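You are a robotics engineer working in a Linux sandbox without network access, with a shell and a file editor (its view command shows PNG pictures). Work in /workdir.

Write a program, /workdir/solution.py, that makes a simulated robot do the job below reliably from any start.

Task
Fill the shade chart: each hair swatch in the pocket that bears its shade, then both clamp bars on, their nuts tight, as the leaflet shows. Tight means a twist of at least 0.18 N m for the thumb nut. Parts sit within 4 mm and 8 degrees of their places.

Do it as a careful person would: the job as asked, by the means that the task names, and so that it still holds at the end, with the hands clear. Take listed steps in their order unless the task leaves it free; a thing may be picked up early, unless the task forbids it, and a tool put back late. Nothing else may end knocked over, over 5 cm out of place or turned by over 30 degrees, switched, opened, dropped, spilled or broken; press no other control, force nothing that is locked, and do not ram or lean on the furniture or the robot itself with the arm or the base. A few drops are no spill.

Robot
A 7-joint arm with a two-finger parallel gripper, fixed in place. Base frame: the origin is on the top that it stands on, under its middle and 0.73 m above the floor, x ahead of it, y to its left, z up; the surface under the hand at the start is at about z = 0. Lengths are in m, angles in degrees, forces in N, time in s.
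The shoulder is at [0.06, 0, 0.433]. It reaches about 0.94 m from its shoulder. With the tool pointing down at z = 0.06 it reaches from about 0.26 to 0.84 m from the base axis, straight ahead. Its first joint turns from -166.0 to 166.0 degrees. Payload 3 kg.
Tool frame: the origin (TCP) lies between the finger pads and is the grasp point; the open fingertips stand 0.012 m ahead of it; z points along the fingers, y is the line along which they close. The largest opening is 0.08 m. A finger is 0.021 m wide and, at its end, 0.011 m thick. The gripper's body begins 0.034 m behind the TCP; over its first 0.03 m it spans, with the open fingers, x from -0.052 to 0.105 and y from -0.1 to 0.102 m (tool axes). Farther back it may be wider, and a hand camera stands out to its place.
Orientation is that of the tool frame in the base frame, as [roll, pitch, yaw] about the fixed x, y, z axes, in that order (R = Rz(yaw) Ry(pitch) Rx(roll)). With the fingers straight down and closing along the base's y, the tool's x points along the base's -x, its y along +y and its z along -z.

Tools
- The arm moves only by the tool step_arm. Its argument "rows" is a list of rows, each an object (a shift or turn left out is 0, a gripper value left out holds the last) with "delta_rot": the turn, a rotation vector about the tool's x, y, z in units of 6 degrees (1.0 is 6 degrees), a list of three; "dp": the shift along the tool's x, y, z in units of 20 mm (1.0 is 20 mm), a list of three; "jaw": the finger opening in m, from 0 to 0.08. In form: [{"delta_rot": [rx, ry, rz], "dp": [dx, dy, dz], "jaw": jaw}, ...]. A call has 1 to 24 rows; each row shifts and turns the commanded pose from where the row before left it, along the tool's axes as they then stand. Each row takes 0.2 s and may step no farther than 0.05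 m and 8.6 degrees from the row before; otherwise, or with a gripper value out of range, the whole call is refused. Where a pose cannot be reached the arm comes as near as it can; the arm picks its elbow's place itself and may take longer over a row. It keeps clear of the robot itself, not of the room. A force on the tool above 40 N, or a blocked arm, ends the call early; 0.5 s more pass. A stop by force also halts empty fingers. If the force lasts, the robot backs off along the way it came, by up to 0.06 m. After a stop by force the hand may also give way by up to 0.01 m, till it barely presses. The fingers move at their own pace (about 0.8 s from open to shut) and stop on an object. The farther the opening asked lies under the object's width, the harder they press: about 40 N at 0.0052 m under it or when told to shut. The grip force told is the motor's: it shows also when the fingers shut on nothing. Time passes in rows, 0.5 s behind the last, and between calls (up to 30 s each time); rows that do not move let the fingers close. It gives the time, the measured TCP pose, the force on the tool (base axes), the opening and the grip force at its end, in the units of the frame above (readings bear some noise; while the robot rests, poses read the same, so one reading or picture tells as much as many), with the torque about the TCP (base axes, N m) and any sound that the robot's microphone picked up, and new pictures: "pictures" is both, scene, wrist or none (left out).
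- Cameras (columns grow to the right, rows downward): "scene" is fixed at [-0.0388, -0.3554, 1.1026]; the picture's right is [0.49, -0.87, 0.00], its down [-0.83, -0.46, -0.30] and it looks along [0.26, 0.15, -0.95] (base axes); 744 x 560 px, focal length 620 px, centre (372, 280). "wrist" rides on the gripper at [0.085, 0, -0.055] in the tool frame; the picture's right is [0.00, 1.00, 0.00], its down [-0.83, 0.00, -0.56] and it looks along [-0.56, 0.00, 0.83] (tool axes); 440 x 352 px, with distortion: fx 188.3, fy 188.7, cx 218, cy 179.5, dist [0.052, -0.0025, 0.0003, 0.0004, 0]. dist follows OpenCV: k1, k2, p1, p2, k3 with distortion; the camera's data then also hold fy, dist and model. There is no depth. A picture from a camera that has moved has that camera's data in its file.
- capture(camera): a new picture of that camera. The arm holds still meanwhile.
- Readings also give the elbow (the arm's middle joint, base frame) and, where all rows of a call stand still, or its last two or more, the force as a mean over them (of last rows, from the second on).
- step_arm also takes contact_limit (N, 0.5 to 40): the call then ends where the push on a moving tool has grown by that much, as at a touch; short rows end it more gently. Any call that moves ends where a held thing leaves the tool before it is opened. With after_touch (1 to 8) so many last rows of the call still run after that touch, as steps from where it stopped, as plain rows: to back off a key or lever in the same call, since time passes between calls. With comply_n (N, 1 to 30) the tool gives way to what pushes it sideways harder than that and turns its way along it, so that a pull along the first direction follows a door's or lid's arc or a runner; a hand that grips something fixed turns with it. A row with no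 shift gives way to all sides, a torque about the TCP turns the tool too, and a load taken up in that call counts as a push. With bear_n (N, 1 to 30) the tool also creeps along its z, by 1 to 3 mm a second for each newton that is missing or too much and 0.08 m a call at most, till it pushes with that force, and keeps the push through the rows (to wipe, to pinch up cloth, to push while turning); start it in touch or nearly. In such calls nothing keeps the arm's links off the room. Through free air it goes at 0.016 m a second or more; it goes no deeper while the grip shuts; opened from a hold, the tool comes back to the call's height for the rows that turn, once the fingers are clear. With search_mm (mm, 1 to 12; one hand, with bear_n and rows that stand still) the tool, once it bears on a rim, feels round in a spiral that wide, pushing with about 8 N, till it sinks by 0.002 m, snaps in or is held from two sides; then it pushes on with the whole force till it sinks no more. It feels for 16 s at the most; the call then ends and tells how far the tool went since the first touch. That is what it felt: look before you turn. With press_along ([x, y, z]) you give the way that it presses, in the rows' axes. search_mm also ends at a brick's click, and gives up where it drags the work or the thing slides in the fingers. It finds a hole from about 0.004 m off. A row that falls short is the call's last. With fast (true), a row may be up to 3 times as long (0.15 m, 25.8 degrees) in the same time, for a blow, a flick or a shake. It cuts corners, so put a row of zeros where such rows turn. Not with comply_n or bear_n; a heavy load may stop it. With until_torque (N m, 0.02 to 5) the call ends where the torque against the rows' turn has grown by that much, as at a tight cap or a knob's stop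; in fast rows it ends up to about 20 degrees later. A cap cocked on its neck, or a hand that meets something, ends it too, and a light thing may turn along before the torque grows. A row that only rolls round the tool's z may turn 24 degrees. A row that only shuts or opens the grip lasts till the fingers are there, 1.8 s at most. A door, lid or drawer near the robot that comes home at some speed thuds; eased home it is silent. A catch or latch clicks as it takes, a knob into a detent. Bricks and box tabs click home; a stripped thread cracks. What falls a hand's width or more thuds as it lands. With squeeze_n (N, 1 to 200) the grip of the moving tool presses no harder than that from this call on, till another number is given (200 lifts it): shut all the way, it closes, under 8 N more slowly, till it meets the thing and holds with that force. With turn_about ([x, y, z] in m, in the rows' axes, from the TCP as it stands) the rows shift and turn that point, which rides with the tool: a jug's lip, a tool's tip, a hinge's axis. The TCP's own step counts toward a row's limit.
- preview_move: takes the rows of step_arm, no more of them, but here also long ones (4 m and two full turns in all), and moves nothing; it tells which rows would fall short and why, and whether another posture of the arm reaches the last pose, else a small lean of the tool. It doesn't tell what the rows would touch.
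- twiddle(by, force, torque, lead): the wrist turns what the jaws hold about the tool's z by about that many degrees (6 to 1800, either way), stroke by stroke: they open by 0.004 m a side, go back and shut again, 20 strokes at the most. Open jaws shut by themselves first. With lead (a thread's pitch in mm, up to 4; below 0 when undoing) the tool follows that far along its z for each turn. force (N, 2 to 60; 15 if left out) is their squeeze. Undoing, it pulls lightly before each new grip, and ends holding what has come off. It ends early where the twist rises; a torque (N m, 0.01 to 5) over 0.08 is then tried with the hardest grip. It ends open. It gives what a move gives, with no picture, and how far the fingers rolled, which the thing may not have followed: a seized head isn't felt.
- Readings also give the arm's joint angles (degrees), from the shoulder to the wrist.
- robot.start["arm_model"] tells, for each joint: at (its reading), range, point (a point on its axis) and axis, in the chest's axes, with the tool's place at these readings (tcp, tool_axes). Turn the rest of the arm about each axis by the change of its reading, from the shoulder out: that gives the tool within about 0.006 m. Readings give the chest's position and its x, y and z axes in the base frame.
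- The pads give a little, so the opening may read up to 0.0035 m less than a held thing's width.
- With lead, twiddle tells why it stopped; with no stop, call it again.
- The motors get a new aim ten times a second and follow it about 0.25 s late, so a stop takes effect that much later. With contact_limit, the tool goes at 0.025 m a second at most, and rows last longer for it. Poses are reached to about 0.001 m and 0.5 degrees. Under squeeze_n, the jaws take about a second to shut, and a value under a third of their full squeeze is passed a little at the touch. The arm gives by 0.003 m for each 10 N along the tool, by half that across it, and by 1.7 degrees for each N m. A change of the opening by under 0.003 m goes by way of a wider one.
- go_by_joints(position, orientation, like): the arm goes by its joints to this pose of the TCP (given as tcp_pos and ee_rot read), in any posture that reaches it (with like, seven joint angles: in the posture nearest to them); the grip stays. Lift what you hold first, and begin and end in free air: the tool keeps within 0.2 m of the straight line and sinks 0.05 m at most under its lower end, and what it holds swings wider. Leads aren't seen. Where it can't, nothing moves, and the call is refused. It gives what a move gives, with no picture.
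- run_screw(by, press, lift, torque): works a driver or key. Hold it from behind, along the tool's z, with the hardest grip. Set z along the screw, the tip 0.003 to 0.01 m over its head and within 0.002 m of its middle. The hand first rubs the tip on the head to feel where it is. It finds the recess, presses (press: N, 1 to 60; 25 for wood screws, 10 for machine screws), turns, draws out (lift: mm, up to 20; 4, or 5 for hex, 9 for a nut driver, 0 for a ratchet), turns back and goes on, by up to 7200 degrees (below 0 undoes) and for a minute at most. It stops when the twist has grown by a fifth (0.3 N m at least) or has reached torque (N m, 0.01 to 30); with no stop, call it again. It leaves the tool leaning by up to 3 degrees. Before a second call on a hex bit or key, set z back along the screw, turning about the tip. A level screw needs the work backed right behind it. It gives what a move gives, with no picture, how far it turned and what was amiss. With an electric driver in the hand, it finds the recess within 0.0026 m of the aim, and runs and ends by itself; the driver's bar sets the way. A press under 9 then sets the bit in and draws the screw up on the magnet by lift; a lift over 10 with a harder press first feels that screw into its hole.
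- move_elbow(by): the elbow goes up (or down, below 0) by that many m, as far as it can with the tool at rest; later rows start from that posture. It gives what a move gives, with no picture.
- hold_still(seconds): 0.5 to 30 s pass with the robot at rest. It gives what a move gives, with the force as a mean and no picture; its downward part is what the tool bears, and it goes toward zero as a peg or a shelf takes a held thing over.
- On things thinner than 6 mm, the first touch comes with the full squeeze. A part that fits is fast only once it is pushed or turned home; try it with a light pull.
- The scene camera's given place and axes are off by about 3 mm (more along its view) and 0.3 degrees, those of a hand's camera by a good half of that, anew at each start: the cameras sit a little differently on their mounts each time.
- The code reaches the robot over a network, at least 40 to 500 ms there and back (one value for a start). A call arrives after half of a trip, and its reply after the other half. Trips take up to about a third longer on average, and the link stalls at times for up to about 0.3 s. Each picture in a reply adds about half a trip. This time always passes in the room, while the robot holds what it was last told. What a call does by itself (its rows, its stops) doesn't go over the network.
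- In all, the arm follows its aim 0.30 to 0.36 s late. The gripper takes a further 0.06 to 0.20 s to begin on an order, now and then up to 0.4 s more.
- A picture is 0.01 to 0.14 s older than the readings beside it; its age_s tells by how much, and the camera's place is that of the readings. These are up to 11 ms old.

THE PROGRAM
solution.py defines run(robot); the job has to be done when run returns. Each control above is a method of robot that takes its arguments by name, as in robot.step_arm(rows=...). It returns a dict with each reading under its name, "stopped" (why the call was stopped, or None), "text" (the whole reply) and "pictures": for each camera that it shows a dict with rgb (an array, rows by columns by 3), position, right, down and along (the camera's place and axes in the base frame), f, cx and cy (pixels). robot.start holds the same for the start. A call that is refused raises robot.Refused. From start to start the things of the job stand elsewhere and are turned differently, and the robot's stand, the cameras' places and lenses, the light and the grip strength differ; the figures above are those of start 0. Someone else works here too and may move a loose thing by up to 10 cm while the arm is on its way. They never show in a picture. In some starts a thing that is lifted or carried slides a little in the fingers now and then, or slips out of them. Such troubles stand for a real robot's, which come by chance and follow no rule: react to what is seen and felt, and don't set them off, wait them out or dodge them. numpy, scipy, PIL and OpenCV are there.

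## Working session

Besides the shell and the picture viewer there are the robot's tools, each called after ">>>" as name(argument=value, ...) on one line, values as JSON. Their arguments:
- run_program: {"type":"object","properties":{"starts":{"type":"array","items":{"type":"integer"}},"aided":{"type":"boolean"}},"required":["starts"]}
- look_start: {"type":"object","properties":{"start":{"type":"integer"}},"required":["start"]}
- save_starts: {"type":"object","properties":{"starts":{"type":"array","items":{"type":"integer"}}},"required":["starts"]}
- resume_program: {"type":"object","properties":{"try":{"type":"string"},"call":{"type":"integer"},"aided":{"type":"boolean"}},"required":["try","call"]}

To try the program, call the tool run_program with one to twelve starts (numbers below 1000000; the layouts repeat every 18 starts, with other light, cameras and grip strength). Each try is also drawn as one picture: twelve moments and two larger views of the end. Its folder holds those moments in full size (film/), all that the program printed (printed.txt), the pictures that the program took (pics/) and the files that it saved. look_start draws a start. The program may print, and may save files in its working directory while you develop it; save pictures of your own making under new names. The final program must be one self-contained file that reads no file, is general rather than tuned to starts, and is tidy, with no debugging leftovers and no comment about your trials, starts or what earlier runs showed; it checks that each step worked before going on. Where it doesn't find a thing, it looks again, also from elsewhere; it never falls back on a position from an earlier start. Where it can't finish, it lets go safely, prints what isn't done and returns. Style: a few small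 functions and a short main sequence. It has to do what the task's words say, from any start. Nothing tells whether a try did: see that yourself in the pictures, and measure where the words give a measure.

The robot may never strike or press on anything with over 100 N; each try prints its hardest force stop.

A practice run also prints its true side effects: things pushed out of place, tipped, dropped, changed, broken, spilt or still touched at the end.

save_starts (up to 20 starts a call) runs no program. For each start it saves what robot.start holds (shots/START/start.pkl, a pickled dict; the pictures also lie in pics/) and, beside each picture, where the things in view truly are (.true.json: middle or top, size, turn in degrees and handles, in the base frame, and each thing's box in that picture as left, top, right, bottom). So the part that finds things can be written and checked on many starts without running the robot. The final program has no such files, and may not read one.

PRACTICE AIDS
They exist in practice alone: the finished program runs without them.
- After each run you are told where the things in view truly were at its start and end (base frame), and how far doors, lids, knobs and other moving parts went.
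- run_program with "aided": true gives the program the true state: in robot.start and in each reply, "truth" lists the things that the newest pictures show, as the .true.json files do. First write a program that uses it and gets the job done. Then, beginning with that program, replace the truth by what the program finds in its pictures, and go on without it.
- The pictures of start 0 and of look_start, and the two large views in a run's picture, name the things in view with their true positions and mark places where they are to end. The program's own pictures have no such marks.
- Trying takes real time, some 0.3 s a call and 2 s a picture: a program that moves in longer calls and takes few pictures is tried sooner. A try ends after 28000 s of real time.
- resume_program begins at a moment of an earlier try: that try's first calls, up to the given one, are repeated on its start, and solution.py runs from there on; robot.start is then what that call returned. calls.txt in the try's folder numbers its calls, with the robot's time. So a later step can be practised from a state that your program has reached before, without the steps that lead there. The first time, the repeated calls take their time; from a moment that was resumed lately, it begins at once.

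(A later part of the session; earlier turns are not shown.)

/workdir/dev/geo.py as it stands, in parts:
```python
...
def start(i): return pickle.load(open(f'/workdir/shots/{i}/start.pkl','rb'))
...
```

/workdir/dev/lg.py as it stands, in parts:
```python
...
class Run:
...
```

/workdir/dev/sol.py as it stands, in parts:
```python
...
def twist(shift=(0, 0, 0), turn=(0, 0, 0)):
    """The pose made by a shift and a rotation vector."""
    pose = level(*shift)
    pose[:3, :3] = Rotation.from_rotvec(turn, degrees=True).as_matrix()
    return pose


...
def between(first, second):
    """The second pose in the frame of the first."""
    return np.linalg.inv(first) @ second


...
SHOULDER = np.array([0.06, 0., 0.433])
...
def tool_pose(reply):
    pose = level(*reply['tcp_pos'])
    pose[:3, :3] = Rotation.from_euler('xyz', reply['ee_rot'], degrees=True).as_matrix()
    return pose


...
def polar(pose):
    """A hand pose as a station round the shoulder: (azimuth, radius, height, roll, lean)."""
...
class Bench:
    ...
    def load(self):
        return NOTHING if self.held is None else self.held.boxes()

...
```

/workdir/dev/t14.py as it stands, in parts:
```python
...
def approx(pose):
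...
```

```bash
cd /workdir/dev; cat dbg.py lg.py build.sh fake.py h1.py show.py
```

```text
import pickle, time, traceback
np.set_printoptions(suppress=True, precision=2, linewidth=220)
_S = {'n': 0, 'clock': 0, 'log': [], 'truth': None, 'file': None}
def note(*a):
    if _S['file'] is None: return
    print(f"[{_S['n']:4d} {_S['clock']:6.1f}]", *[round(float(x), 4) if isinstance(x, (float, np.floating)) else x for x in a], file=_S['file'], flush=True)
def truth_gap(part):
    best = None
    for t in _S['truth'] or []:
        if part.kind in t['name']:
            sw = part.kind == 'swatch'
            P = level(*t['centre'][:2], 0, t['yaw'] + (90 if sw else 0)) @ level(.028 if sw else 0)
            if best is None or apart(P, part.pose) < best[0]:
                e = between(P, part.pose); best = (apart(P, part.pose), t['name'], (e[:2, 3] * 1e3).round(1), round(heading_of(e), 1))
    return best and best[1:]
class _Spy:
    def __init__(self, robot): self._r = robot; self.start = robot.start; self.Refused = robot.Refused
    def __getattr__(self, name):
        def call(**k):
            try: r = getattr(self._r, name)(**k)
            finally: _S['n'] += 1
            _S['clock'] = r.get('clock', _S['clock'])
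            if r.get('truth'): _S['truth'] = r['truth']
            c = dict(r)
            if c.get('pictures'): c['pictures'] = {n: {a: b for a, b in p.items() if a != 'rgb'} for n, p in c['pictures'].items()}
            _S['log'].append((_S['n'], name, k, c))
            if name == 'preview_move' and 'every row is in reach' not in r['text']: note('PREVIEW', r['text'][:200].replace('\n', ' '))
            if r.get('sound') or 'sound' in r['text']: note('SOUND', [l for l in r['text'].split('\n') if 'sound' in l])
            return r
        return call
_run = run
_Bench_init = Bench.__init__
def _init(self, robot): _Bench_init(self, robot); _S['bench'] = self
Bench.__init__ = _init
def run(robot):
    _S['file'] = open('log.txt', 'w'); t = time.time()
    try: _run(_Spy(robot))
    except Exception: note(traceback.format_exc()); print(traceback.format_exc()[-300:])
    finally:
        note('END real', time.time() - t, 'cpu', time.process_time())
        b = _S.get('bench')
        pickle.dump({'log': _S['log'], 'bench': b and {k: ([vars(p) for p in v] if isinstance(v, list) else v) for k, v in vars(b).items() if k not in ('arm', 'held', 'table')}}, open('log.pkl', 'wb'))
import pickle,glob,cv2,numpy as np,sys
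from show import sheet
class Run:
    def __init__(s,name):
        s.dir=glob.glob(f'/workdir/runs/{name}*')[0] if not name.startswith('/') else name
        d=pickle.load(open(s.dir+'/log.pkl','rb'));s.log=d['log'];s.bench=d['bench']
        files=sorted(glob.glob(s.dir+'/pics/*_wrist.png'),key=lambda f:int(f.split('/')[-1].split('_')[0]))
        P=[e for e in s.log if e[3].get('pictures') and 'wrist' in e[3]['pictures']]
        files=files[len(files)-len(P):]
        s.files={e[0]:f for e,f in zip(P,files)};s.by={e[0]:e for e in s.log}
    def reply(s,n):
        r=s.by[n][3]
        if n in s.files: r['pictures']['wrist']['rgb']=cv2.imread(s.files[n])[:,:,::-1].copy()
        return r
    def rgb(s,n): return s.reply(n)['pictures']['wrist']['rgb']
    def calls(s,a,b):
        for n,name,k,r in s.log:
            if a<=n<=b and name!='preview_move':
                print(n,r['clock'],name,len(k.get('rows',[])),{x:y for x,y in k.items() if x not in('rows','press_along')},r['tcp_pos'],r['ee_rot'],r['wrist_force'],r['ft_torque'],r['finger_gap'],r['gripper_force'],(r['stopped'] or '')[:60],[l for l in r['text'].split('\n') if not l.startswith(('clock','tcp','ee_','wrist','ft_','finger','gripper','joint','elbow','chest','stopped','picture','truth'))])
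if __name__=='__main__':
    R=Run(sys.argv[1])
    if sys.argv[2]=='calls': R.calls(int(sys.argv[3]),int(sys.argv[4]))
    elif sys.argv[2]=='list': print(list(R.files))
    else:
        ims=[R.rgb(int(n)).copy() for n in sys.argv[2].split(',')]
        if len(sys.argv)>5:
            x0,y0,x1,y1=map(int,sys.argv[5].split(','));ims=[i[y0:y1,x0:x1].copy() for i in ims]
        sheet(ims,int(sys.argv[3]),float(sys.argv[4]),'s1')
cd /workdir/dev; cat src/*.py dbg.py > sol.py; cp sol.py ../solution.py; cat src/*.py | grep -v '#DBG' > final.py
"""kinematic stand-in for the robot: exercises the planning only"""
import sys,pickle,time,io,contextlib
import numpy as np, sol
from sol import *
L=pickle.load(open('/workdir/dev/layouts.pkl','rb'))
ORDER='black brown gold cream grey orange red pink purple blue teal green'.split()
class Fake:
    class Refused(Exception): pass
    def __init__(s):
        s.pose=hand_pose(.484,.035,.268,0);s.gap=.08;s.roll=0;s.n=0;s.rows=0;s.width=None;s.path=[];s.start=s.reply()
    def reply(s,stopped=None):
        return {'tcp_pos':s.pose[:3,3].tolist(),'ee_rot':Rotation.from_matrix(s.pose[:3,:3]).as_euler('xyz',degrees=True).tolist(),'finger_gap':s.gap,'stopped':stopped,'text':'','joint angles':[0]*6+[-s.roll],'wrist_force':[0,0,0],'ft_torque':[0,0,0],'gripper_force':0,'clock':0,'pictures':{'wrist':{'position':[0,0,0],'right':[1,0,0],'down':[0,1,0],'along':[0,0,1]}}}
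    def step_arm(s,rows,**k):
        s.n+=1;s.rows+=len(rows);assert 1<=len(rows)<=24
        for r in rows:
            d,w=np.array(r.get('dp',[0,0,0]))*.02,np.array(r.get('delta_rot',[0,0,0]))*6;f=3 if k.get('fast') else 1
            assert np.linalg.norm(d)<=.05*f and np.linalg.norm(w)<=8.6*f,(d,w)
            s.pose=s.pose@twist(d,w);s.path.append(s.pose)
            if 'jaw' in r: s.gap=r['jaw'] if r['jaw'] or not s.width else s.width-.001
        return s.reply()
    def preview_move(s,rows): return {'text':'every row is in reach'}
def layout(i,turn=0,shift=(0,0),seed=None):
    chart,lf,parts=L[i];G=level(*shift,0,turn)
    return G@chart,G@lf,[(k,n,G@p) for k,n,p in parts]
def setup(lay):
    chart,lf,parts=lay;robot=Fake();bench=Bench(robot)
    bench.board,bench.leaflet,bench.chart=chart@CHART,lf@LEAFLET,chart
    bench.loose=[Part(k,p,1,np.array([0,ORDER.index(n),0.])+LOOP_TO_PATCH if n else None,n) for k,n,p in parts]
    bench.table=Delaunay([chart[:2,3],*(placed(part.pose,lattice([-30,30],[-30,30],[0]))[k,:2] for part in bench.loose for k in range(4))])
    bench.empty=[Part('swatch',chart@level(x*MM,y*MM,.01),colour=np.array([0,k,0.]),name=f'swatch {k+1}') for k,(x,y) in enumerate(POCKETS)]
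    bench.empty+=[Part(kind,chart@level(x*MM,0,z,90),name=f'{row} {kind}') for kind,z in (('bar',.029),('nut',.041)) for x,row in zip(ROWS,('far','near'))]
    return robot,bench
from fake import *
sol.View=lambda r,m:type('V',(),{'colour':None,'tool':tool_pose(r)})();sol.slide=lambda *a:0.;sol.refit_bar=lambda *a:None;sol.face_of=lambda *a:0;sol.likeness=lambda *a:1;sol.bar_sits=lambda *a:True
Bench.sightings=lambda s,v,b=None:[Part(p.kind,p.pose,1,p.colour,p.name,None,p.quarters) for p in s.loose]
Bench.look_around=lambda s,*a:[]
Arm.raise_elbow=lambda s:None
sol.pull_tight=lambda arm,poses:(arm.grip(0),arm.follow(poses))[1]
_pick=sol.pick
def pick(bench,part,grip,pose):
    bench.arm.robot.width=grip.width
    for n,G in (('',FITTING),('m',MOVING),('r',ROLLING)):
        if grip in G.get(part.kind,[]): ev.append(f'{n}{part.kind[0]}{G[part.kind].index(grip)}')
    return _pick(bench,part,grip,pose)
sol.pick=pick
def nt(*a):
    if a[0]=='go' and a[3]>2: ev.append('~')
    if a[0]=='range': ev.append(f'({a[1]},{round(a[2]-a[3])})')
    if a[0]=='SETBACK': ev.append(f'[{a[1]}: {a[2]}]')
sol.note=nt
def trial(lay,label,over=()):
    global ev
    robot,bench=setup(lay);ev=[];t=time.time();seats=list(bench.empty)
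    for k in over: bench.loose[k].quarters=2*(bench.loose[k].kind!='bar')
    try:
        with contextlib.redirect_stdout(io.StringIO()):
            for step in (seats[:6], seats[6:12], seats[12:14]): fill(bench, step)
            for seat in seats[14:]: fill(bench,[seat]);tighten(bench,seat)
    except Setback as e: ev.append(f'FAIL {e}')
    withdraw(bench)
    print(label,' '.join(e for e in ev if e!='~' and not(e[0] in 'sbn' and e[1:].isdigit()))[:330],'|',ev.count('~'),robot.rows,round(time.time()-t),flush=True)
if __name__=='__main__':
    for i in map(int,sys.argv[1:]): trial(layout(i),i)
import sys,pickle,cv2,numpy as np
from geo import save
def sheet(ims,cols,scale,name='s'):
    ims=[cv2.resize(i,None,fx=scale,fy=scale,interpolation=cv2.INTER_CUBIC) for i in ims]
    H=max(i.shape[0] for i in ims);W=max(i.shape[1] for i in ims)
    ims=[cv2.copyMakeBorder(i,0,H-i.shape[0],0,W-i.shape[1],0) for i in ims]
    while len(ims)%cols: ims.append(ims[0]*0)
    save(name,np.vstack([np.hstack(ims[i:i+cols]) for i in range(0,len(ims),cols)]))
if __name__=='__main__':
    S=pickle.load(open(f'/workdir/runs/{sys.argv[1]}/shots.pkl','rb'))
    idx=[int(i) for i in sys.argv[2].split(',')]
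    sheet([S[i]['pictures']['wrist']['rgb'] for i in idx],int(sys.argv[3]),float(sys.argv[4]),sys.argv[5] if len(sys.argv)>5 else 's')
```

```bash
cd /workdir/runs; for s in 18 28; do echo "=== $s"; ls 020_start$s; grep -n -m3 SETBACK 020_start$s/log.txt; n=$(grep -n -m1 'no room' 020_start$s/log.txt | cut -d: -f1); sed -n "$((n-30)),$((n+6))p" 020_start$s/log.txt | cut -c1-260; done
```

```text
=== 18
calls.txt
film.png
log.pkl
log.txt
printed.txt
solution.py
132:[ 190  360.9] SETBACK swatch 8 there is no room to get there
142:[ 198  360.9] SETBACK swatch 9 there is no room to get there
152:[ 206  360.9] SETBACK swatch 10 there is no room to get there
[ 149  297.6] go 0 14 2 [-6.17  0.31  0.09 -4.24 15.  ]
[ 151  301.9] go 0 5 2 [-21.44   0.25   0.09  11.03  15.  ]
[ 153  304.3] go 0 5 2 [-31.02   0.33   0.09  20.61  15.  ]
[ 155  306.7] go 0 14 2 [-36.35   0.29   0.1  -64.06  15.  ]
[ 156  311.0] ===== swatch 7
[ 157  311.0] go 0 13 2 [-81.81   0.48   0.1   63.56  15.  ]
[ 158  315.2] seen swatch [  90.59 -459.96] -18.5 0.8782 ('red hair swatch', array([ 0.1, -0.3]), np.float64(-0.5))
[ 158  315.2] grip 0 20.0 0.013 0.03
[ 159  315.2] go 0 3 2 [-84.72   0.47   0.04  66.22  20.  ]
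[ 164  324.3] gripped 0.0169
[ 164  324.3] slide 0.1 ('red hair swatch', array([-0.3,  0. ]), np.float64(-0.5))
[ 165  324.3] go 4 22 2 [  6.43   0.23   0.05 -16.84  20.  ]
[ 167  332.8] carried 0.0169 0.9964 0.9964
[ 170  338.1] lowered [ 0.86 -0.58 -0.1 ] [-0.2, 1.1, 1.2]
[ 172  339.6] go 3 3 2 [  6.24   0.23   0.09 -16.7   20.1 ]
[ 173  342.3] sits 0.8463 0.8463
[ 173  342.3] ===== swatch 8
[ 174  342.3] go 0 6 2 [ 36.21   0.24   0.1  -26.96  15.  ]
[ 175  344.9] seen swatch [212.43 134.47] 10.25 0.776 ('pink hair swatch', array([0.9, 1. ]), np.float64(1.3))
[ 175  344.9] move swatch 29 True
[ 176  344.9] go 0 28 3 [ 41.42   0.2    0.05 148.83 -30.  ]
[ 182  360.9] gripped 0.0167
[ 183  360.9] PREVIEW would fall short: row 4, 5, 6, 9 (row 4: joint 5, 6 at its end (1 is at the shoulder); short by 0.036 m and 5.0 degrees; another posture of the arm reaches the last pose)
[ 184  360.9] PREVIEW would fall short: row 4, 5, 6, 8, 9, 10 (row 4: joint 5, 6 at its end (1 is at the shoulder); short by 0.017 m and 3.0 degrees; another posture of the arm reaches the last pose)
[ 185  360.9] PREVIEW would fall short: row 7, 8, 9, 10, 11 (row 7: joint 5, 6 at its end (1 is at the shoulder); short by 0.003 m and 1.0 degrees; another posture of the arm reaches the last pose)
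[ 186  360.9] PREVIEW would fall short: row 6, 8, 9, 10, 11 (row 6: joint 5, 6 at its end (1 is at the shoulder); short by 0.006 m and 3.0 degrees; another posture of the arm reaches the last pose)
[ 187  360.9] PREVIEW would fall short: row 8, 9, 10 (row 8: joint 5, 6 at its end (1 is at the shoulder); short by 0.029 m and 6.0 degrees; another posture of the arm reaches the last pose)
[ 188  360.9] PREVIEW would fall short: row 13, 14 (row 13: joint 5, 6 at its end (1 is at the shoulder); short by 0.011 m and 7.0 degrees; another posture of the arm reaches the last pose)
[ 189  360.9] PREVIEW would fall short: row 7, 8, 9, 10 (row 7: joint 5, 6 at its end (1 is at the shoulder); short by 0.007 m and 2.0 degrees; another posture of the arm reaches the last pose)
[ 190  360.9] PREVIEW would fall short: row 4, 5, 6, 7, 8, 9, 14, 15, 16, 18, 19 (row 4: joint 5, 6 at its end (1 is at the shoulder); short by 0.021 m and 1.0 degrees; another posture of the arm reaches the last pose)
[ 190  360.9] SETBACK swatch 8 there is no room to get there
[ 190  360.9] ===== swatch 9
[ 191  360.9] PREVIEW would fall short: row 4, 5, 6, 9 (row 4: joint 5, 6 at its end (1 is at the shoulder); short by 0.036 m and 5.0 degrees; another posture of the arm reaches the last pose)
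[ 192  360.9] PREVIEW would fall short: row 4, 5, 6, 8, 9, 10 (row 4: joint 5, 6 at its end (1 is at the shoulder); short by 0.017 m and 3.0 degrees; another posture of the arm reaches the last pose)
[ 193  360.9] PREVIEW would fall short: row 7, 8, 9, 10, 11 (row 7: joint 5, 6 at its end (1 is at the shoulder); short by 0.003 m and 1.0 degrees; another posture of the arm reaches the last pose)
[ 194  360.9] PREVIEW would fall short: row 6, 8, 9, 10, 11 (row 6: joint 5, 6 at its end (1 is at the shoulder); short by 0.006 m and 3.0 degrees; another posture of the arm reaches the last pose)
[ 195  360.9] PREVIEW would fall short: row 8, 9, 10 (row 8: joint 5, 6 at its end (1 is at the shoulder); short by 0.029 m and 6.0 degrees; another posture of the arm reaches the last pose)
=== 28
calls.txt
film.png
log.pkl
log.txt
printed.txt
solution.py
65:[  93  170.3] SETBACK swatch 3 there is no room to get there
75:[ 101  170.3] SETBACK swatch 4 there is no room to get there
85:[ 109  170.3] SETBACK swatch 5 there is no room to get there
[  54  114.6] carried 0.0169 0.985 0.985
[  57  119.4] lowered [ 1.   -0.12 -0.1 ] [-1.6, -1.2, 7.3]
[  59  121.1] go 3 3 2 [  1.29   0.33   0.09 -11.64  19.9 ]
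[  60  123.5] sits 0.9225 0.9225
[  60  123.5] ===== swatch 2
[  61  123.5] go 0 15 3 [-48.57   0.49   0.1   43.2   15.  ]
[  62  127.8] seen swatch [ 345.54 -364.07] -0.125 0.9644 ('brown hair swatch', array([-0.4,  0.9]), np.float64(3.9))
[  62  127.8] grip 5 20.0 0.013 0.024
[  63  127.8] go 0 3 2 [-50.65   0.47   0.04  50.52  20.  ]
[  68  137.3] gripped 0.0167
[  68  137.3] slide 0.1 ('brown hair swatch', array([0.1, 0.2]), np.float64(3.1))
[  69  137.3] go 4 12 2 [-5.27  0.33  0.05 -5.08 19.7 ]
[  70  142.4] carried 0.0167 0.9949 0.9949
[  73  147.4] lowered [ 0.64 -0.11 -0.  ] [-0.5, -1.4, 0.3]
[  75  148.9] go 3 3 2 [-5.3   0.33  0.09 -4.57 19.6 ]
[  76  151.3] sits 0.9551 0.9551
[  76  151.3] ===== swatch 3
[  77  151.3] go 0 9 2 [ 37.62   0.27   0.1  -51.74  15.  ]
[  78  154.3] seen swatch [235.21 173.93] -14.375 0.9152 ('gold hair swatch', array([ 1.1, -0.5]), np.float64(-1.4))
[  78  154.3] move swatch 39 True
[  79  154.3] go 0 28 3 [ 54.35   0.23   0.04 111.28 -30.  ]
[  85  170.3] gripped 0.0267
[  86  170.3] PREVIEW would fall short: row 9, 10, 11, 12, 13 (row 9: joint 5, 6 at its end (1 is at the shoulder); short by 0.005 m and 8.0 degrees; another posture of the arm reaches the last pose)
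[  87  170.3] PREVIEW would fall short: row 7, 8, 9, 10, 17, 20, 21 (row 7: joint 5, 6 at its end (1 is at the shoulder); short by 0.007 m and 2.0 degrees; another posture of the arm reaches the last pose)
[  88  170.3] PREVIEW would fall short: row 7, 8, 9, 10, 16, 17, 19, 20, 21 (row 7: joint 5, 6 at its end (1 is at the shoulder); short by 0.02 m and 6.0 degrees; another posture of the arm reaches the last pose)
[  89  170.3] PREVIEW would fall short: row 6, 7, 8, 9, 10, 15, 16, 17, 18, 19, 20, 21 (row 6: joint 5, 6 at its end (1 is at the shoulder); short by 0.006 m and 1.0 degrees; another posture of the arm reaches the last pos
[  90  170.3] PREVIEW would fall short: row 9, 10, 11, 12, 13 (row 9: joint 5, 6 at its end (1 is at the shoulder); short by 0.005 m and 8.0 degrees; another posture of the arm reaches the last pose)
[  91  170.3] PREVIEW would fall short: row 9, 10, 11, 12, 13 (row 9: joint 5, 6 at its end (1 is at the shoulder); short by 0.005 m and 8.0 degrees; another posture of the arm reaches the last pose)
[  92  170.3] PREVIEW would fall short: row 9, 10, 11, 12, 13 (row 9: joint 5, 6 at its end (1 is at the shoulder); short by 0.005 m and 8.0 degrees; another posture of the arm reaches the last pose)
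[  93  170.3] PREVIEW would fall short: row 9, 10, 11, 12, 13 (row 9: joint 5, 6 at its end (1 is at the shoulder); short by 0.005 m and 8.0 degrees; another posture of the arm reaches the last pose)
[  93  170.3] SETBACK swatch 3 there is no room to get there
[  93  170.3] ===== swatch 4
[  94  170.3] PREVIEW would fall short: row 9, 10, 11, 12, 13 (row 9: joint 5, 6 at its end (1 is at the shoulder); short by 0.005 m and 8.0 degrees; another posture of the arm reaches the last pose)
[  95  170.3] PREVIEW would fall short: row 7, 8, 9, 10, 17, 20, 21 (row 7: joint 5, 6 at its end (1 is at the shoulder); short by 0.007 m and 2.0 degrees; another posture of the arm reaches the last pose)
[  96  170.3] PREVIEW would fall short: row 7, 8, 9, 10, 16, 17, 19, 20, 21 (row 7: joint 5, 6 at its end (1 is at the shoulder); short by 0.02 m and 6.0 degrees; another posture of the arm reaches the last pose)
[  97  170.3] PREVIEW would fall short: row 6, 7, 8, 9, 10, 15, 16, 17, 18, 19, 20, 21 (row 6: joint 5, 6 at its end (1 is at the shoulder); short by 0.006 m and 1.0 degrees; another posture of the arm reaches the last pos
[  98  170.3] PREVIEW would fall short: row 9, 10, 11, 12, 13 (row 9: joint 5, 6 at its end (1 is at the shoulder); short by 0.005 m and 8.0 degrees; another posture of the arm reaches the last pose)
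```

```bash
cd /workdir/dev; cat t14.py; cat > q1.py <<'E'
from lg import *
import sol
from sol import *
for name,a,b in (('020_start18',170,183),('020_start28',73,86)):
    R=Run(name)
    for n,nm,k,r in R.log:
        if a<=n<=b and nm!='preview_move':
            print(n,nm,len(k.get('rows',[])),polar(tool_pose(r)).round(2),r['joint angles'],r['elbow'])
import pickle
s=pickle.load(open('/workdir/shots/0/start.pkl','rb'));print(s['arm_model'])
E
python q1.py
```

```text
import pickle,numpy as np,sys
from lg import Run
from sol import *
st=pickle.load(open('/workdir/shots/3/start.pkl','rb'))
m=st['arm_model']
def fk(q):
    T=level(z=.433);out=[]
    for a,p,ax,qq in zip(m['at'],m['point'],m['axis'],q):
        T=T@level(*p)@twist(turn=np.array(ax)*(qq-a))@level(*-np.array(p))
        out.append((placed(T,p),T[:3,:3]@ax))
    return out,placed(T,m['tcp'])
def links(q):
    J,tcp=fk(q);W,z5=J[4];y5=J[5][1];a=J[6][1]
    F5=level(*W);F5[:3,:3]=np.column_stack([np.cross(y5,z5),y5,z5])
    F6=level(*W);F6[:3,:3]=np.column_stack([np.cross(y5,-a),y5,-a])
    return F5,F6,J
def approx(pose):
    a=pose[:3,2];P=pose[:3,3]-.207*a
    toward=SHOULDER-P
    for _ in range(2):
        u=toward-a*(a@toward);u/=np.linalg.norm(u);W=P+.088*u
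        d=W-SHOULDER;D=np.linalg.norm(d);d/=D
        up=np.array([0,0,1.])-d*d[2];up/=np.linalg.norm(up)
        s=(D*D+.3266**2-.3928**2)/2/D;E=SHOULDER+s*d+np.sqrt(max(.3266**2-s*s,0))*up
        toward=E-P
    return W,E
if __name__=='__main__':
  for name in ('017_start3','017_start8','017_start0','017_start16'):
    R=Run(name);L=R.bench['leaflet'];print(name)
    worst=0
    for n,nm,k,r in R.log:
        if 'joint angles' not in r: continue
        F5,F6,J=links(r['joint angles']);pose=tool_pose(r)
        c5=clearance(F5@boxes((-55,55,-55,130,-264,52)),L)
        c5b=min(clearance(F5@boxes((-55,55,-55,y,-264,52)),L) for y in (55,))
        c5c=min(clearance(F5@boxes((-55,55,-130,y,-264,52)),L) for y in (55,))
        c6=clearance(F6@boxes((-48,132,-55,45,-52,82)),L)
        W,E=approx(pose)
        if min(c5,c6,c5c)<.012: print(n,polar(pose).round(2),'c5+ %.3f sym %.3f c5- %.3f c6 %.3f hand %.3f'%(c5,c5b,c5c,c6,clearance(pose@HAND,L)),np.round(r['joint angles']),(W-J[4][0]).round(3),(E-J[3][0]).round(3))
170 step_arm 9 [  6.24   0.23   0.03 -16.7   20.1 ] [-8.2, 35.2, 5.6, 161.5, -13.5, 3.4, 21.0] [0.3086, -0.0271, 0.6459]
171 step_arm 2 [  6.24   0.23   0.03 -16.7   20.1 ] [-8.2, 35.3, 5.6, 161.4, -13.5, 3.5, 21.0] [0.3086, -0.0271, 0.6459]
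173 step_arm 7 [  6.35   0.23   0.09 -16.82  20.1 ] [-16.1, 21.3, 13.9, 167.0, -10.8, 12.5, 19.2] [0.2494, -0.0368, 0.6993]
175 step_arm 7 [ 36.26   0.24   0.1  -26.96  14.9 ] [6.9, 18.0, 18.5, 170.9, -13.7, 6.7, 29.8] [0.229, 0.0498, 0.7081]
177 step_arm 24 [ 40.82   0.23   0.09 129.82 -24.9 ] [35.3, 40.9, -17.1, 141.6, -131.2, -31.2, -19.6] [0.2909, 0.1348, 0.6215]
178 step_arm 7 [ 41.44   0.2    0.05 148.81 -30.  ] [33.3, 51.1, -8.2, 132.0, -150.2, -30.0, -14.0] [0.3128, 0.1517, 0.5708]
179 step_arm 2 [ 41.34   0.2    0.05 148.91 -30.  ] [33.2, 50.8, -8.2, 132.4, -150.2, -29.9, -14.1] [0.317, 0.1516, 0.5698]
180 step_arm 2 [ 41.64   0.2    0.05 148.61 -30.  ] [33.3, 50.8, -8.1, 132.3, -150.2, -29.9, -14.0] [0.3153, 0.1538, 0.5676]
181 step_arm 4 [ 41.54   0.2    0.03 148.81 -30.  ] [32.7, 53.9, -7.6, 130.2, -149.5, -29.0, -14.8] [0.3207, 0.1558, 0.5512]
182 step_arm 2 [ 41.54   0.2    0.03 148.71 -30.  ] [32.7, 53.9, -7.6, 130.2, -149.5, -29.0, -14.8] [0.3207, 0.1558, 0.5512]
73 step_arm 9 [-5.3   0.33  0.03 -4.57 19.6 ] [-7.6, 35.6, 1.6, 147.2, 2.6, 16.8, 1.0] [0.3106, -0.032, 0.6418]
74 step_arm 2 [-5.04  0.33  0.03 -4.83 19.6 ] [-7.5, 35.5, 1.7, 147.3, 2.7, 16.8, 1.2] [0.3085, -0.0302, 0.6433]
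76 step_arm 7 [-5.15  0.33  0.08 -4.75 19.6 ] [-6.9, 24.5, 1.3, 151.5, 2.3, 23.6, 2.0] [0.2646, -0.0218, 0.6855]
78 step_arm 10 [ 37.86   0.27   0.1  -52.33  15.  ] [7.2, 19.9, 26.4, 166.7, 21.9, 6.1, 25.6] [0.2307, 0.0579, 0.7033]
80 step_arm 24 [ 52.61   0.25   0.09  93.23 -24.9 ] [21.0, 37.6, -3.5, 151.9, -106.5, -22.5, -23.2] [0.3008, 0.088, 0.6323]
81 step_arm 8 [ 54.55   0.23   0.04 110.65 -29.9 ] [27.2, 51.4, -4.8, 138.4, -123.7, -26.1, -19.9] [0.3281, 0.13, 0.5659]
82 step_arm 2 [ 54.29   0.23   0.04 110.91 -29.9 ] [27.1, 51.2, -4.9, 138.6, -123.8, -26.1, -20.0] [0.3314, 0.1303, 0.5694]
83 step_arm 2 [ 54.31   0.23   0.04 110.89 -29.9 ] [27.1, 51.2, -4.9, 138.6, -123.8, -26.1, -20.0] [0.3314, 0.1303, 0.5694]
84 step_arm 4 [ 54.09   0.23   0.02 111.11 -29.9 ] [25.7, 54.5, -4.0, 136.5, -122.8, -24.8, -21.7] [0.3345, 0.1283, 0.5514]
85 step_arm 2 [ 54.09   0.23   0.02 111.11 -29.9 ] [25.7, 54.5, -4.1, 136.5, -122.8, -24.8, -21.7] [0.3345, 0.1283, 0.5514]
{'at': [1.96, -3.95, 2.91, 151.26, 0.37, 32.68, 4.56], 'range': [[-164.0, 164.0], [-99.0, 99.0], [-164.0, 164.0], [6.0, 174.0], [-164.0, 164.0], [-33.0, 179.0], [-209.0, 119.0]], 'point': [[0.06, 0.0, 0.0], [0.06, 0.0, 0.0], [0.0383, -0.0007, 0.3153], [0.1203, 0.0063, 0.321], [0.3961, 0.0288, 0.0423], [0.3961, 0.0288, 0.0423], [0.4839, 0.0357, -0.0647]], 'axis': [[0.0, 0.0, 1.0], [-0.0342, 0.9994, 0.0], [-0.0688, -0.0024, 0.9976], [-0.0848, 0.9964, -0.0035], [0.5383, 0.0429, -0.8417], [-0.0794, 0.9968, 0.0], [0.0, 0.0, -1.0]], 'slides': [False, False, False, False, False, False, False], 'tcp': [0.4839, 0.0357, -0.1647], 'tool_axes': [[-1.0, 0.0001, 0.0], [0.0001, 1.0, 0.0], [0.0, 0.0, -1.0]]}
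```

```bash
cd /workdir/runs; for s in 19 20 21 22 23 24 26 34; do echo "=== $s"; grep -E 'SETBACK|SOUND|move |felt|END' 020_start$s/log.txt | cut -c1-170 | head -24; grep -c PREVIEW 020_start$s/log.txt; done
```

```text
=== 19
[  29   71.7] move swatch 21 True
[  51  124.1] SETBACK swatch 1 it has shifted between the fingers
[  57  140.7] move swatch 10 True
[ 196  421.7] move swatch 20 True
[ 232  498.3] SETBACK swatch 9 the fingers closed to 0 mm
[ 352  753.0] SETBACK near bar it has slipped out of the fingers
[ 531 1273.0] END real 1742.6931 cpu 97.1205
0
=== 20
[  28   65.1] move swatch 10 True
[  49  111.2] SETBACK swatch 1 it has slipped out of the fingers
[  63  144.4] move swatch 20 True
[  81  179.6] SETBACK swatch 2 it has slipped out of the fingers
[ 111  238.4] move swatch 0 True
[ 151  319.6] felt [ 1.   -0.16 -0.3 ] stopped in row 4: it sank and bears again, or is held from t
[ 170  352.3] SETBACK swatch 1 it is not to be seen
[ 199  413.9] SETBACK swatch 1 it is not to be seen
[ 255  503.7] SETBACK swatch 1 there is no room to get there
[ 305  622.8] SETBACK swatch 1 it is not to be seen
[ 361  728.9] SETBACK swatch 1 there is no room to get there
[ 411  837.4] SETBACK swatch 1 it is not to be seen
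[ 466  927.5] SETBACK swatch 1 there is no room to get there
[ 516 1033.2] SETBACK swatch 1 it is not to be seen
[ 572 1132.3] SETBACK swatch 1 there is no room to get there
[ 619 1244.8] SETBACK swatch 1 it is not to be seen
[ 675 1357.4] SETBACK swatch 1 there is no room to get there
[ 725 1469.4] SETBACK swatch 1 it is not to be seen
[ 773 1568.2] SETBACK swatch 1 it is not to be seen
[ 821 1678.1] SETBACK swatch 1 it is not to be seen
[ 877 1790.9] SETBACK swatch 1 there is no room to get there
[ 927 1912.7] SETBACK swatch 1 it is not to be seen
[ 984 2023.3] SETBACK swatch 1 there is no room to get there
[1034 2141.4] SETBACK swatch 1 it is not to be seen
184
=== 21
[  29   64.7] move swatch 0 True
[  58  118.5] move swatch 0 True
[ 108  210.5] move swatch 11 True
[ 201  378.3] SETBACK swatch 8 it is not to be seen
[ 245  465.4] felt [ 1.41 -0.37 -0.1 ] stopped in row 4: it sank and bears again, or is held from t
[ 278  530.8] felt [ 1.13  0.5  -0.1 ] stopped in row 4: it sank and bears again, or is held from t
[ 284  540.5] SETBACK swatch 8 it is not to be seen
[ 502 1096.7] END real 1704.5066 cpu 89.3728
0
=== 22
[  45   90.3] move swatch 32 True
[  90  171.1] move swatch 13 True
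[ 135  257.7] move swatch 0 True
[ 156  296.5] SETBACK swatch 6 it has slipped out of the fingers
[ 171  335.2] move swatch 5 True
[ 194  380.9] SETBACK swatch 6 it has slipped out of the fingers
[ 267  520.4] felt [ 0.85  0.16 -0.7 ] stopped in row 4: it sank and bears again, or is held from t
[ 280  541.5] SETBACK swatch 9 it has slipped out of the fingers
[ 306  600.5] felt [ 0.37  0.02 -0.3 ] stopped in row 4: it sank and bears again, or is held from t
[ 344  662.0] move swatch 30 True
[ 506 1020.6] felt [-0.66  0.1   5.6 ] stopped in row 4: it sank and bears again, or is held from t
[ 558 1192.6] END real 1703.8797 cpu 119.5822
0
=== 23
[  27   58.9] move swatch 20 True
[  62  121.1] SETBACK swatch 2 the fingers closed to 0 mm
[  92  178.5] move swatch 10 True
[ 116  229.9] felt [ 0.97 -0.   -0.2 ] stopped in row 4: it sank and bears again, or is held from t
[ 133  260.8] felt [ 1.8  -0.48 -0.1 ] stopped in row 4: it sank and bears again, or is held from t
[ 197  369.7] felt [ 1.46 -0.12 -0.1 ] stopped in row 4: it sank and bears again, or is held from t
[ 202  375.8] move swatch 20 True
[ 261  485.6] felt [ 1.48 -0.3  -0.1 ] stopped in row 4: it sank and bears again, or is held from t
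[ 433  853.7] felt [0.25 0.13 5.9 ] stopped in row 4: it sank and bears again, or is held from t
[ 488 1018.9] END real 1633.7106 cpu 87.2873
0
=== 24
[  29   67.5] move swatch 25 True
[ 119  236.5] felt [ 1.9   0.29 -0.4 ] stopped in row 4: it sank and bears again, or is held from t
    note('felt', (arm.pose[:3, 3] - goal[:3, 3]) @ bench.chart[:3, :3] * 1e3, arm.reply['stopped'][:60])  #DBG
[ 282  531.7] END real 839.7271 cpu 54.353
0
=== 26
[  32   70.8] move swatch 25 True
[  50  108.0] SETBACK swatch 1 the fingers met something on the way down
[  81  168.7] move swatch 11 True
[ 112  241.6] move swatch 4 True
[ 216  429.4] move swatch 10 True
[ 245  484.9] move swatch 20 True
[ 499 1078.2] END real 1567.9621 cpu 99.5675
0
=== 34
[  37   98.0] move swatch 20 True
[  83  190.8] move swatch 14 True
[ 110  258.1] felt [ 1.81  0.11 -3.6 ] stopped in row 4: it sank and bears again, or is held from t
[ 196  420.4] move swatch 14 True
[ 560 1214.6] END real 1845.8875 cpu 91.6086
0
```

```bash
cd /workdir/dev; cat > q2.py <<'E'
from lg import *
from sol import *
import re
for s in (19,20,22,23,26):
    R=Run(f'020_start{s}');C=R.bench['chart']
    for l in open(R.dir+'/log.txt'):
        if 'SETBACK' in l and ('slipped' in l or 'closed' in l or 'met' in l or 'shifted' in l):
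            n=int(l[1:5]);print(s,l.strip())
            for m,nm,k,r in R.log:
                if n-4<=m<=n and nm!='preview_move':
                    print('    ',m,r['clock'],len(k.get('rows',[])),polar(tool_pose(r)).round(2),'chart',(between(C,tool_pose(r))[:3,3]*1e3).round(),r['finger_gap'],r['wrist_force'],(r['stopped'] or '')[:110])
E
python q2.py
```

```text
19 [  51  124.1] SETBACK swatch 1 it has shifted between the fingers
     47 116.2 2 [ 22.73   0.36   0.04 -31.1   19.9 ] chart [ 43. 245.  38.] 0.0297 [-0.3, -0.7, -0.2] 
     48 118.0 4 [ 22.65   0.36   0.02 -31.02  19.9 ] chart [ 43. 245.  20.] 0.0297 [0.7, 0.1, -0.3] 
     49 119.6 2 [ 22.66   0.36   0.02 -31.06  20.  ] chart [ 43. 245.  20.] 0.0167 [-1.0, 0.3, 0.0] 
     51 124.1 13 [  1.28   0.33   0.05 -11.52  20.1 ] chart [ 67. 115.  55.] 0.0166 [1.0, -0.3, 1.6] 
19 [ 232  498.3] SETBACK swatch 9 the fingers closed to 0 mm
     228 491.4 2 [-53.55   0.59   0.04  34.73  10.2 ] chart [ 173. -360.   38.] 0.0297 [-0.5, -1.0, -0.7] 
     229 492.8 2 [-53.39   0.59   0.04  34.57  10.2 ] chart [ 174. -358.   38.] 0.0297 [0.8, -0.2, 0.0] 
     230 494.6 4 [-53.39   0.59   0.02  34.57  10.2 ] chart [ 174. -358.   20.] 0.0297 [-0.3, 0.5, 0.1] 
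     231 496.3 2 [-53.39   0.59   0.02  34.57  10.2 ] chart [ 174. -358.   20.] 0.0001 [0.8, 1.0, 0.4] 
     232 498.3 2 [-53.39   0.59   0.02  34.57  10.2 ] chart [ 174. -358.   20.] 0.0299 [0.2, 0.0, -0.3] 
19 [ 352  753.0] SETBACK near bar it has slipped out of the fingers
     348 745.5 2 [-46.54   0.45   0.03  36.4   20.  ] chart [ 101. -217.   35.] 0.0283 [0.0, 0.5, 0.9] 
     349 747.4 4 [-46.54   0.45   0.02  36.41  20.  ] chart [ 101. -218.   16.] 0.0283 [1.1, 0.9, 0.0] 
     350 749.0 2 [-46.53   0.45   0.02  36.44  20.  ] chart [ 101. -218.   17.] 0.0148 [-0.1, -0.7, -0.1] 
     352 753.0 22 [-42.44   0.42   0.12  21.14  21.6 ] chart [  96. -176.  117.] 0.0001 [0.1, 0.8, -0.1] stopped in row 8: the held thing left the tool; the commanded pose is now the measured one
20 [  49  111.2] SETBACK swatch 1 it has slipped out of the fingers
     45 103.6 2 [28.24  0.46  0.04 62.03 19.9 ] chart [ 96. 332.  38.] 0.0297 [0.4, 0.5, -1.0] 
     46 105.2 4 [28.27  0.46  0.02 62.03 20.  ] chart [ 96. 332.  20.] 0.0297 [-0.2, 0.5, -1.0] 
     47 106.6 2 [28.24  0.46  0.02 62.06 19.9 ] chart [ 96. 332.  20.] 0.0169 [0.5, 0.2, 0.3] 
     49 111.2 22 [ 8.28  0.36  0.09  7.02 20.1 ] chart [ 85. 164.  92.] 0.0004 [-0.9, -0.6, 0.4] stopped in row 16: the held thing left the tool; the commanded pose is now the measured one
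20 [  81  179.6] SETBACK swatch 2 it has slipped out of the fingers
     77 171.7 7 [-53.86   0.54   0.04  -0.34  20.3 ] chart [ 129. -323.   38.] 0.0299 [0.6, -0.1, 0.1] 
     78 173.3 4 [-53.87   0.54   0.02  -0.33  20.3 ] chart [ 129. -324.   20.] 0.0299 [-0.3, 0.1, -0.5] 
     79 174.9 2 [-53.87   0.54   0.02  -0.3   20.3 ] chart [ 129. -323.   20.] 0.0168 [0.3, 0.4, 0.2] 
     81 179.6 24 [-51.59   0.35   0.18  -8.61   4.  ] chart [   3. -184.  182.] 0.0001 [0.1, -0.1, 0.4] stopped in row 14: the held thing left the tool; the commanded pose is now the measured one
22 [ 156  296.5] SETBACK swatch 6 it has slipped out of the fingers
     152 290.0 2 [23.74  0.49  0.04 -2.67 20.3 ] chart [143. 320.  36.] 0.0303 [-0.2, 0.1, 0.6] 
     153 291.5 4 [23.61  0.49  0.02 -2.54 20.3 ] chart [144. 319.  19.] 0.0303 [-0.4, 0.0, -0.7] 
     154 293.0 2 [23.61  0.49  0.02 -2.54 20.3 ] chart [144. 319.  19.] 0.0169 [-0.2, -0.7, 0.4] 
     156 296.5 24 [26.09  0.46  0.07 -3.76  9.8 ] chart [109. 320.  71.] 0.0 [-0.3, 0.0, -0.2] stopped in row 8: the held thing left the tool; the commanded pose is now the measured one
22 [ 194  380.9] SETBACK swatch 6 it has slipped out of the fingers
     190 373.8 2 [23.74  0.51  0.04 -0.8  19.8 ] chart [163. 333.  38.] 0.0297 [0.0, 0.2, 0.0] 
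     191 375.3 4 [23.76  0.51  0.02 -0.82 19.9 ] chart [163. 334.  20.] 0.0297 [-0.1, 0.1, 0.4] 
     192 377.1 2 [23.76  0.51  0.02 -0.82 19.9 ] chart [163. 334.  20.] 0.0167 [-0.2, 0.6, 0.5] 
     194 380.9 24 [26.42  0.47  0.07 -2.61  6.3 ] chart [115. 327.  75.] 0.0003 [1.3, -0.8, -0.2] stopped in row 10: the held thing left the tool; the commanded pose is now the measured one
22 [ 280  541.5] SETBACK swatch 9 it has slipped out of the fingers
     276 534.8 2 [-59.7    0.53   0.04  48.54  19.7 ] chart [  82. -353.   38.] 0.0301 [-0.3, 0.4, -0.6] 
     277 536.4 4 [-59.76   0.53   0.02  48.6   19.7 ] chart [  82. -354.   19.] 0.0301 [-0.2, 0.3, 0.2] 
     278 537.7 2 [-59.77   0.53   0.02  48.6   19.7 ] chart [  82. -354.   19.] 0.0167 [0.4, -0.7, -0.1] 
     280 541.5 23 [-37.52   0.39   0.09  26.62  19.6 ] chart [  82. -129.   91.] 0.0 [1.0, 0.6, 0.5] stopped in row 13: the held thing left the tool; the commanded pose is now the measured one
23 [  62  121.1] SETBACK swatch 2 the fingers closed to 0 mm
     58 115.0 2 [-51.51   0.49   0.04  39.94  20.  ] chart [ 109. -276.   39.] 0.0298 [0.3, 0.0, 0.5] 
     59 116.1 2 [-51.51   0.49   0.04  39.94  20.  ] chart [ 109. -276.   39.] 0.0298 [-0.8, 1.1, 0.5] 
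     60 117.6 4 [-51.36   0.49   0.02  39.7   20.  ] chart [ 109. -275.   22.] 0.0298 [0.4, -0.4, -0.1] 
     61 119.1 2 [-51.37   0.49   0.02  39.7   20.  ] chart [ 109. -275.   22.] 0.0004 [0.7, 0.5, -0.3] 
     62 121.1 2 [-51.37   0.49   0.02  39.8   20.  ] chart [ 109. -275.   22.] 0.0298 [-0.4, 0.2, 0.3] 
26 [  50  108.0] SETBACK swatch 1 the fingers met something on the way down
     46 101.8 0 [32.84  0.52  0.1   0.25 15.  ] chart [127. 330. 100.] 0.0207 [0.4, 0.1, -0.3] 
     48 105.2 7 [33.03  0.49  0.04  2.6  19.8 ] chart [106. 312.  38.] 0.03 [0.1, -0.6, 0.1] 
     49 106.4 2 [33.14  0.49  0.04  2.52 19.8 ] chart [105. 313.  38.] 0.03 [0.5, -1.0, -0.8] 
     50 108.0 4 [33.22  0.49  0.03  2.41 19.8 ] chart [104. 313.  26.] 0.03 [0.0, -0.2, 1.6] stopped in row 4: the force on the tool changed by as much as was asked; the commanded pose now lies on the ro
```

```bash
cd /workdir/dev; cat > q3.py <<'E'
from lg import *
from sol import *
from t14 import approx
def natural(pose):
    a=pose[:3,2];W,E=approx(pose)
    d=W-E;n=np.cross(W-SHOULDER,(0,0,1.));n/=-np.linalg.norm(n)   # left
    f=Rotation.from_rotvec(-n*np.arctan2(.0825,.384)).apply(d/np.linalg.norm(d))
    f2=Rotation.from_rotvec(n*np.arctan2(.0825,.384)).apply(d/np.linalg.norm(d))
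    out=[]
    for ff in (f,f2):
        q6=np.degrees(np.arccos(ff@a));y=np.cross(ff,a);y/=np.linalg.norm(y)
        q5=np.degrees(np.arctan2(np.cross(n,y)@ff,n@y))
        out+= [q5,q6]
    return np.round(out)
for name,ns in (('020_start28',(80,81)),('020_start18',(177,178))):
    R=Run(name);p=tool_pose(R.by[ns[0]-2][3]);print(R.by[ns[0]-2][3]['joint angles'],natural(p))
    for n in ns:
        for r in R.by[n][2]['rows']:
            p=p@twist(np.array(r['dp'])*.02,np.array(r['delta_rot'])*6);print(polar(p).round(2),natural(p))
        print(R.by[n][3]['joint angles'],R.by[n][3]['clock'])
import glob
print('extremes')
for d in sorted(glob.glob('/workdir/runs/020*')):
    R=Run(d);Q=np.array([r['joint angles'] for n,nm,k,r in R.log if 'joint angles' in r])
    print(d[-7:],Q.min(0).round(),Q.max(0).round())
E
python q3.py
```

```text
[7.2, 19.9, 26.4, 166.7, 21.9, 6.1, 25.6] [23. 32. 66. 13.]
[ 38.19   0.27   0.1  -48.94  14.08] [20. 31. 64. 12.]
[ 38.87   0.28   0.1  -42.21  12.23] [16. 30. 60.  9.]
[ 39.55   0.28   0.1  -35.46  10.38] [13. 28. 59.  7.]
[ 40.23   0.29   0.1  -28.71   8.53] [ 9. 27. 62.  5.]
[ 40.92   0.29   0.1  -21.97   6.68] [ 6. 25. 85.  2.]
[ 41.6    0.29   0.1  -15.22   4.84] [  3.  22. 149.   2.]
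[42.28  0.3   0.1  -8.47  2.99] [  1.  20. 175.   5.]
[42.94  0.3   0.1  -1.71  1.13] [  -0.   17. -180.    7.]
[43.63  0.31  0.09  5.03 -0.72] [  0.  14. 180.  10.]
[44.31  0.31  0.09 11.78 -2.57] [  2.  11. 178.  13.]
[44.99  0.32  0.09 18.53 -4.43] [  7.   9. 176.  15.]
[45.67  0.32  0.09 25.27 -6.29] [ 13.   8. 173.  16.]
[46.    0.32  0.09 28.66 -7.22] [ 16.   9. 171.  16.]
[46.08  0.32  0.09 29.31 -7.4 ] [ 16.   9. 171.  16.]
[46.42  0.32  0.09 32.69 -8.33] [ 17.  10. 169.  15.]
[ 47.12   0.31   0.09  39.42 -10.2 ] [ 20.  13. 159.  12.]
[ 47.82   0.3    0.09  46.15 -12.05] [ 27.  15. 147.  12.]
[ 48.52   0.3    0.09  52.87 -13.92] [ 35.  17. 138.  14.]
[ 49.22   0.29   0.09  59.6  -15.79] [ 44.  18. 131.  16.]
[ 49.92   0.28   0.09  66.33 -17.65] [ 50.  20. 125.  19.]
[ 50.62   0.27   0.09  73.06 -19.52] [ 54.  23. 118.  21.]
[ 51.31   0.27   0.09  79.81 -21.39] [ 55.  26. 112.  23.]
[ 52.03   0.26   0.09  86.51 -23.26] [ 54.  29. 104.  24.]
[ 52.71   0.25   0.09  93.25 -25.13] [52. 32. 96. 25.]
[21.0, 37.6, -3.5, 151.9, -106.5, -22.5, -23.2] 162.8
[ 53.43   0.24   0.09  99.96 -27.  ] [48. 36. 87. 26.]
[ 54.12   0.23   0.09 106.7  -28.88] [44. 39. 78. 27.]
[ 54.47   0.23   0.09 110.06 -29.81] [42. 41. 73. 27.]
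[ 54.54   0.23   0.09 110.74 -29.99] [41. 41. 72. 27.]
[ 54.54   0.23   0.07 110.74 -29.99] [44. 39. 77. 27.]
[ 54.54   0.23   0.05 110.74 -29.99] [46. 38. 82. 26.]
[ 54.53   0.23   0.04 110.75 -29.99] [48. 36. 86. 26.]
[ 54.53   0.23   0.04 110.75 -29.99] [48. 36. 86. 26.]
[27.2, 51.4, -4.8, 138.4, -123.7, -26.1, -19.9] 165.1
[6.9, 18.0, 18.5, 170.9, -13.7, 6.7, 29.8] [13. 31. 47.  9.]
[ 36.37   0.24   0.1  -23.33  13.97] [11. 30. 44.  8.]
[ 36.57   0.25   0.1  -16.06  12.11] [ 7. 29. 38.  5.]
[36.79  0.25  0.1  -8.78 10.26] [ 3. 27. 33.  3.]
[37.02  0.26  0.1  -1.54  8.4 ] [ 0. 24. 43.  0.]
[37.23  0.27  0.1   5.72  6.55] [  -2.   22. -162.    2.]
[37.44  0.27  0.1  13.    4.7 ] [  -4.   19. -166.    5.]
[37.66  0.28  0.1  20.26  2.85] [  -4.   17. -171.    7.]
[37.87  0.29  0.1  27.53  1.  ] [  -2.   15. -177.   10.]
[38.08  0.3   0.1  34.79 -0.84] [  2.  13. 178.  12.]
[38.29  0.3   0.09 42.06 -2.69] [  8.  11. 173.  13.]
[38.52  0.31  0.09 49.32 -4.54] [ 16.  12. 167.  13.]
[38.74  0.32  0.09 56.58 -6.39] [ 22.  13. 158.  13.]
[38.83  0.32  0.09 60.22 -7.31] [ 24.  14. 153.  13.]
[38.87  0.32  0.09 60.94 -7.49] [ 25.  14. 152.  13.]
[38.97  0.32  0.09 64.58 -8.42] [ 28.  15. 147.  13.]
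[ 39.19   0.31   0.09  71.83 -10.27] [ 33.  17. 137.  14.]
[ 39.41   0.3    0.09  79.1  -12.11] [ 38.  19. 127.  15.]
[ 39.62   0.29   0.09  86.36 -13.96] [ 40.  22. 118.  16.]
[ 39.83   0.28   0.09  93.63 -15.81] [ 42.  24. 109.  17.]
[ 40.05   0.27   0.09 100.89 -17.66] [ 41.  27. 100.  18.]
[ 40.25   0.26   0.09 108.17 -19.51] [39. 30. 90. 18.]
[ 40.47   0.25   0.09 115.43 -21.36] [36. 33. 79. 19.]
[ 40.67   0.24   0.09 122.71 -23.21] [32. 36. 68. 20.]
[ 40.91   0.23   0.09 129.95 -25.07] [28. 39. 57. 21.]
[35.3, 40.9, -17.1, 141.6, -131.2, -31.2, -19.6] 353.0
[ 41.11   0.22   0.09 137.23 -26.93] [24. 42. 47. 22.]
[ 41.32   0.21   0.09 144.5  -28.78] [20. 45. 37. 23.]
[ 41.43   0.2    0.09 148.13 -29.71] [17. 46. 32. 24.]
[ 41.46   0.2    0.09 148.84 -29.9 ] [17. 46. 32. 24.]
[ 41.46   0.2    0.07 148.84 -29.9 ] [18. 43. 37. 21.]
[ 41.45   0.2    0.05 148.85 -29.9 ] [20. 40. 43. 19.]
[ 41.45   0.2    0.05 148.85 -29.9 ] [20. 40. 43. 19.]
[33.3, 51.1, -8.2, 132.0, -150.2, -30.0, -14.0] 355.2
extremes
start18 [ -82.  -14.  -42.  102. -150.  -31.  -88.] [ 44.  71. 103. 171.  71.  76.  63.]
start19 [ -75.  -21.  -35.   64. -152.  -32. -118.] [ 61.  68.  64. 169.  87.  85.  59.]
start20 [-109.  -29.  -74.  104.  -87.  -17.  -98.] [102.  53.  77. 168.  86.  81.  36.]
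start21 [-112.  -17.  -46.   61.  -92.  -31.  -88.] [ 52.  68.  60. 173. 109.  84.  53.]
start22 [ -89.  -18.  -68.   81. -159.  -15.  -82.] [ 72.  56.  65. 169.  60.  76.  61.]
start23 [ -77.  -17.  -40.   68. -110.  -22.  -95.] [ 43.  62.  48. 171.  58.  80.  61.]
start24 [ -88.    2.  -60.   67. -141.  -10.  -68.] [ 57.  64.  43. 172.  80.  82.  54.]
start26 [ -72.  -16.  -35.   88. -158.  -20.  -93.] [ 70.  62.  61. 171.  80.  75.  71.]
start28 [ -72.    2.  -13.   95. -124.  -26.  -34.] [ 27.  54. 122. 168.  53.  71.  32.]
start34 [ -23.  -16.  -78.   91.  -88.  -21. -125.] [ 99.  54.  55. 172.  86.  71.  53.]
```

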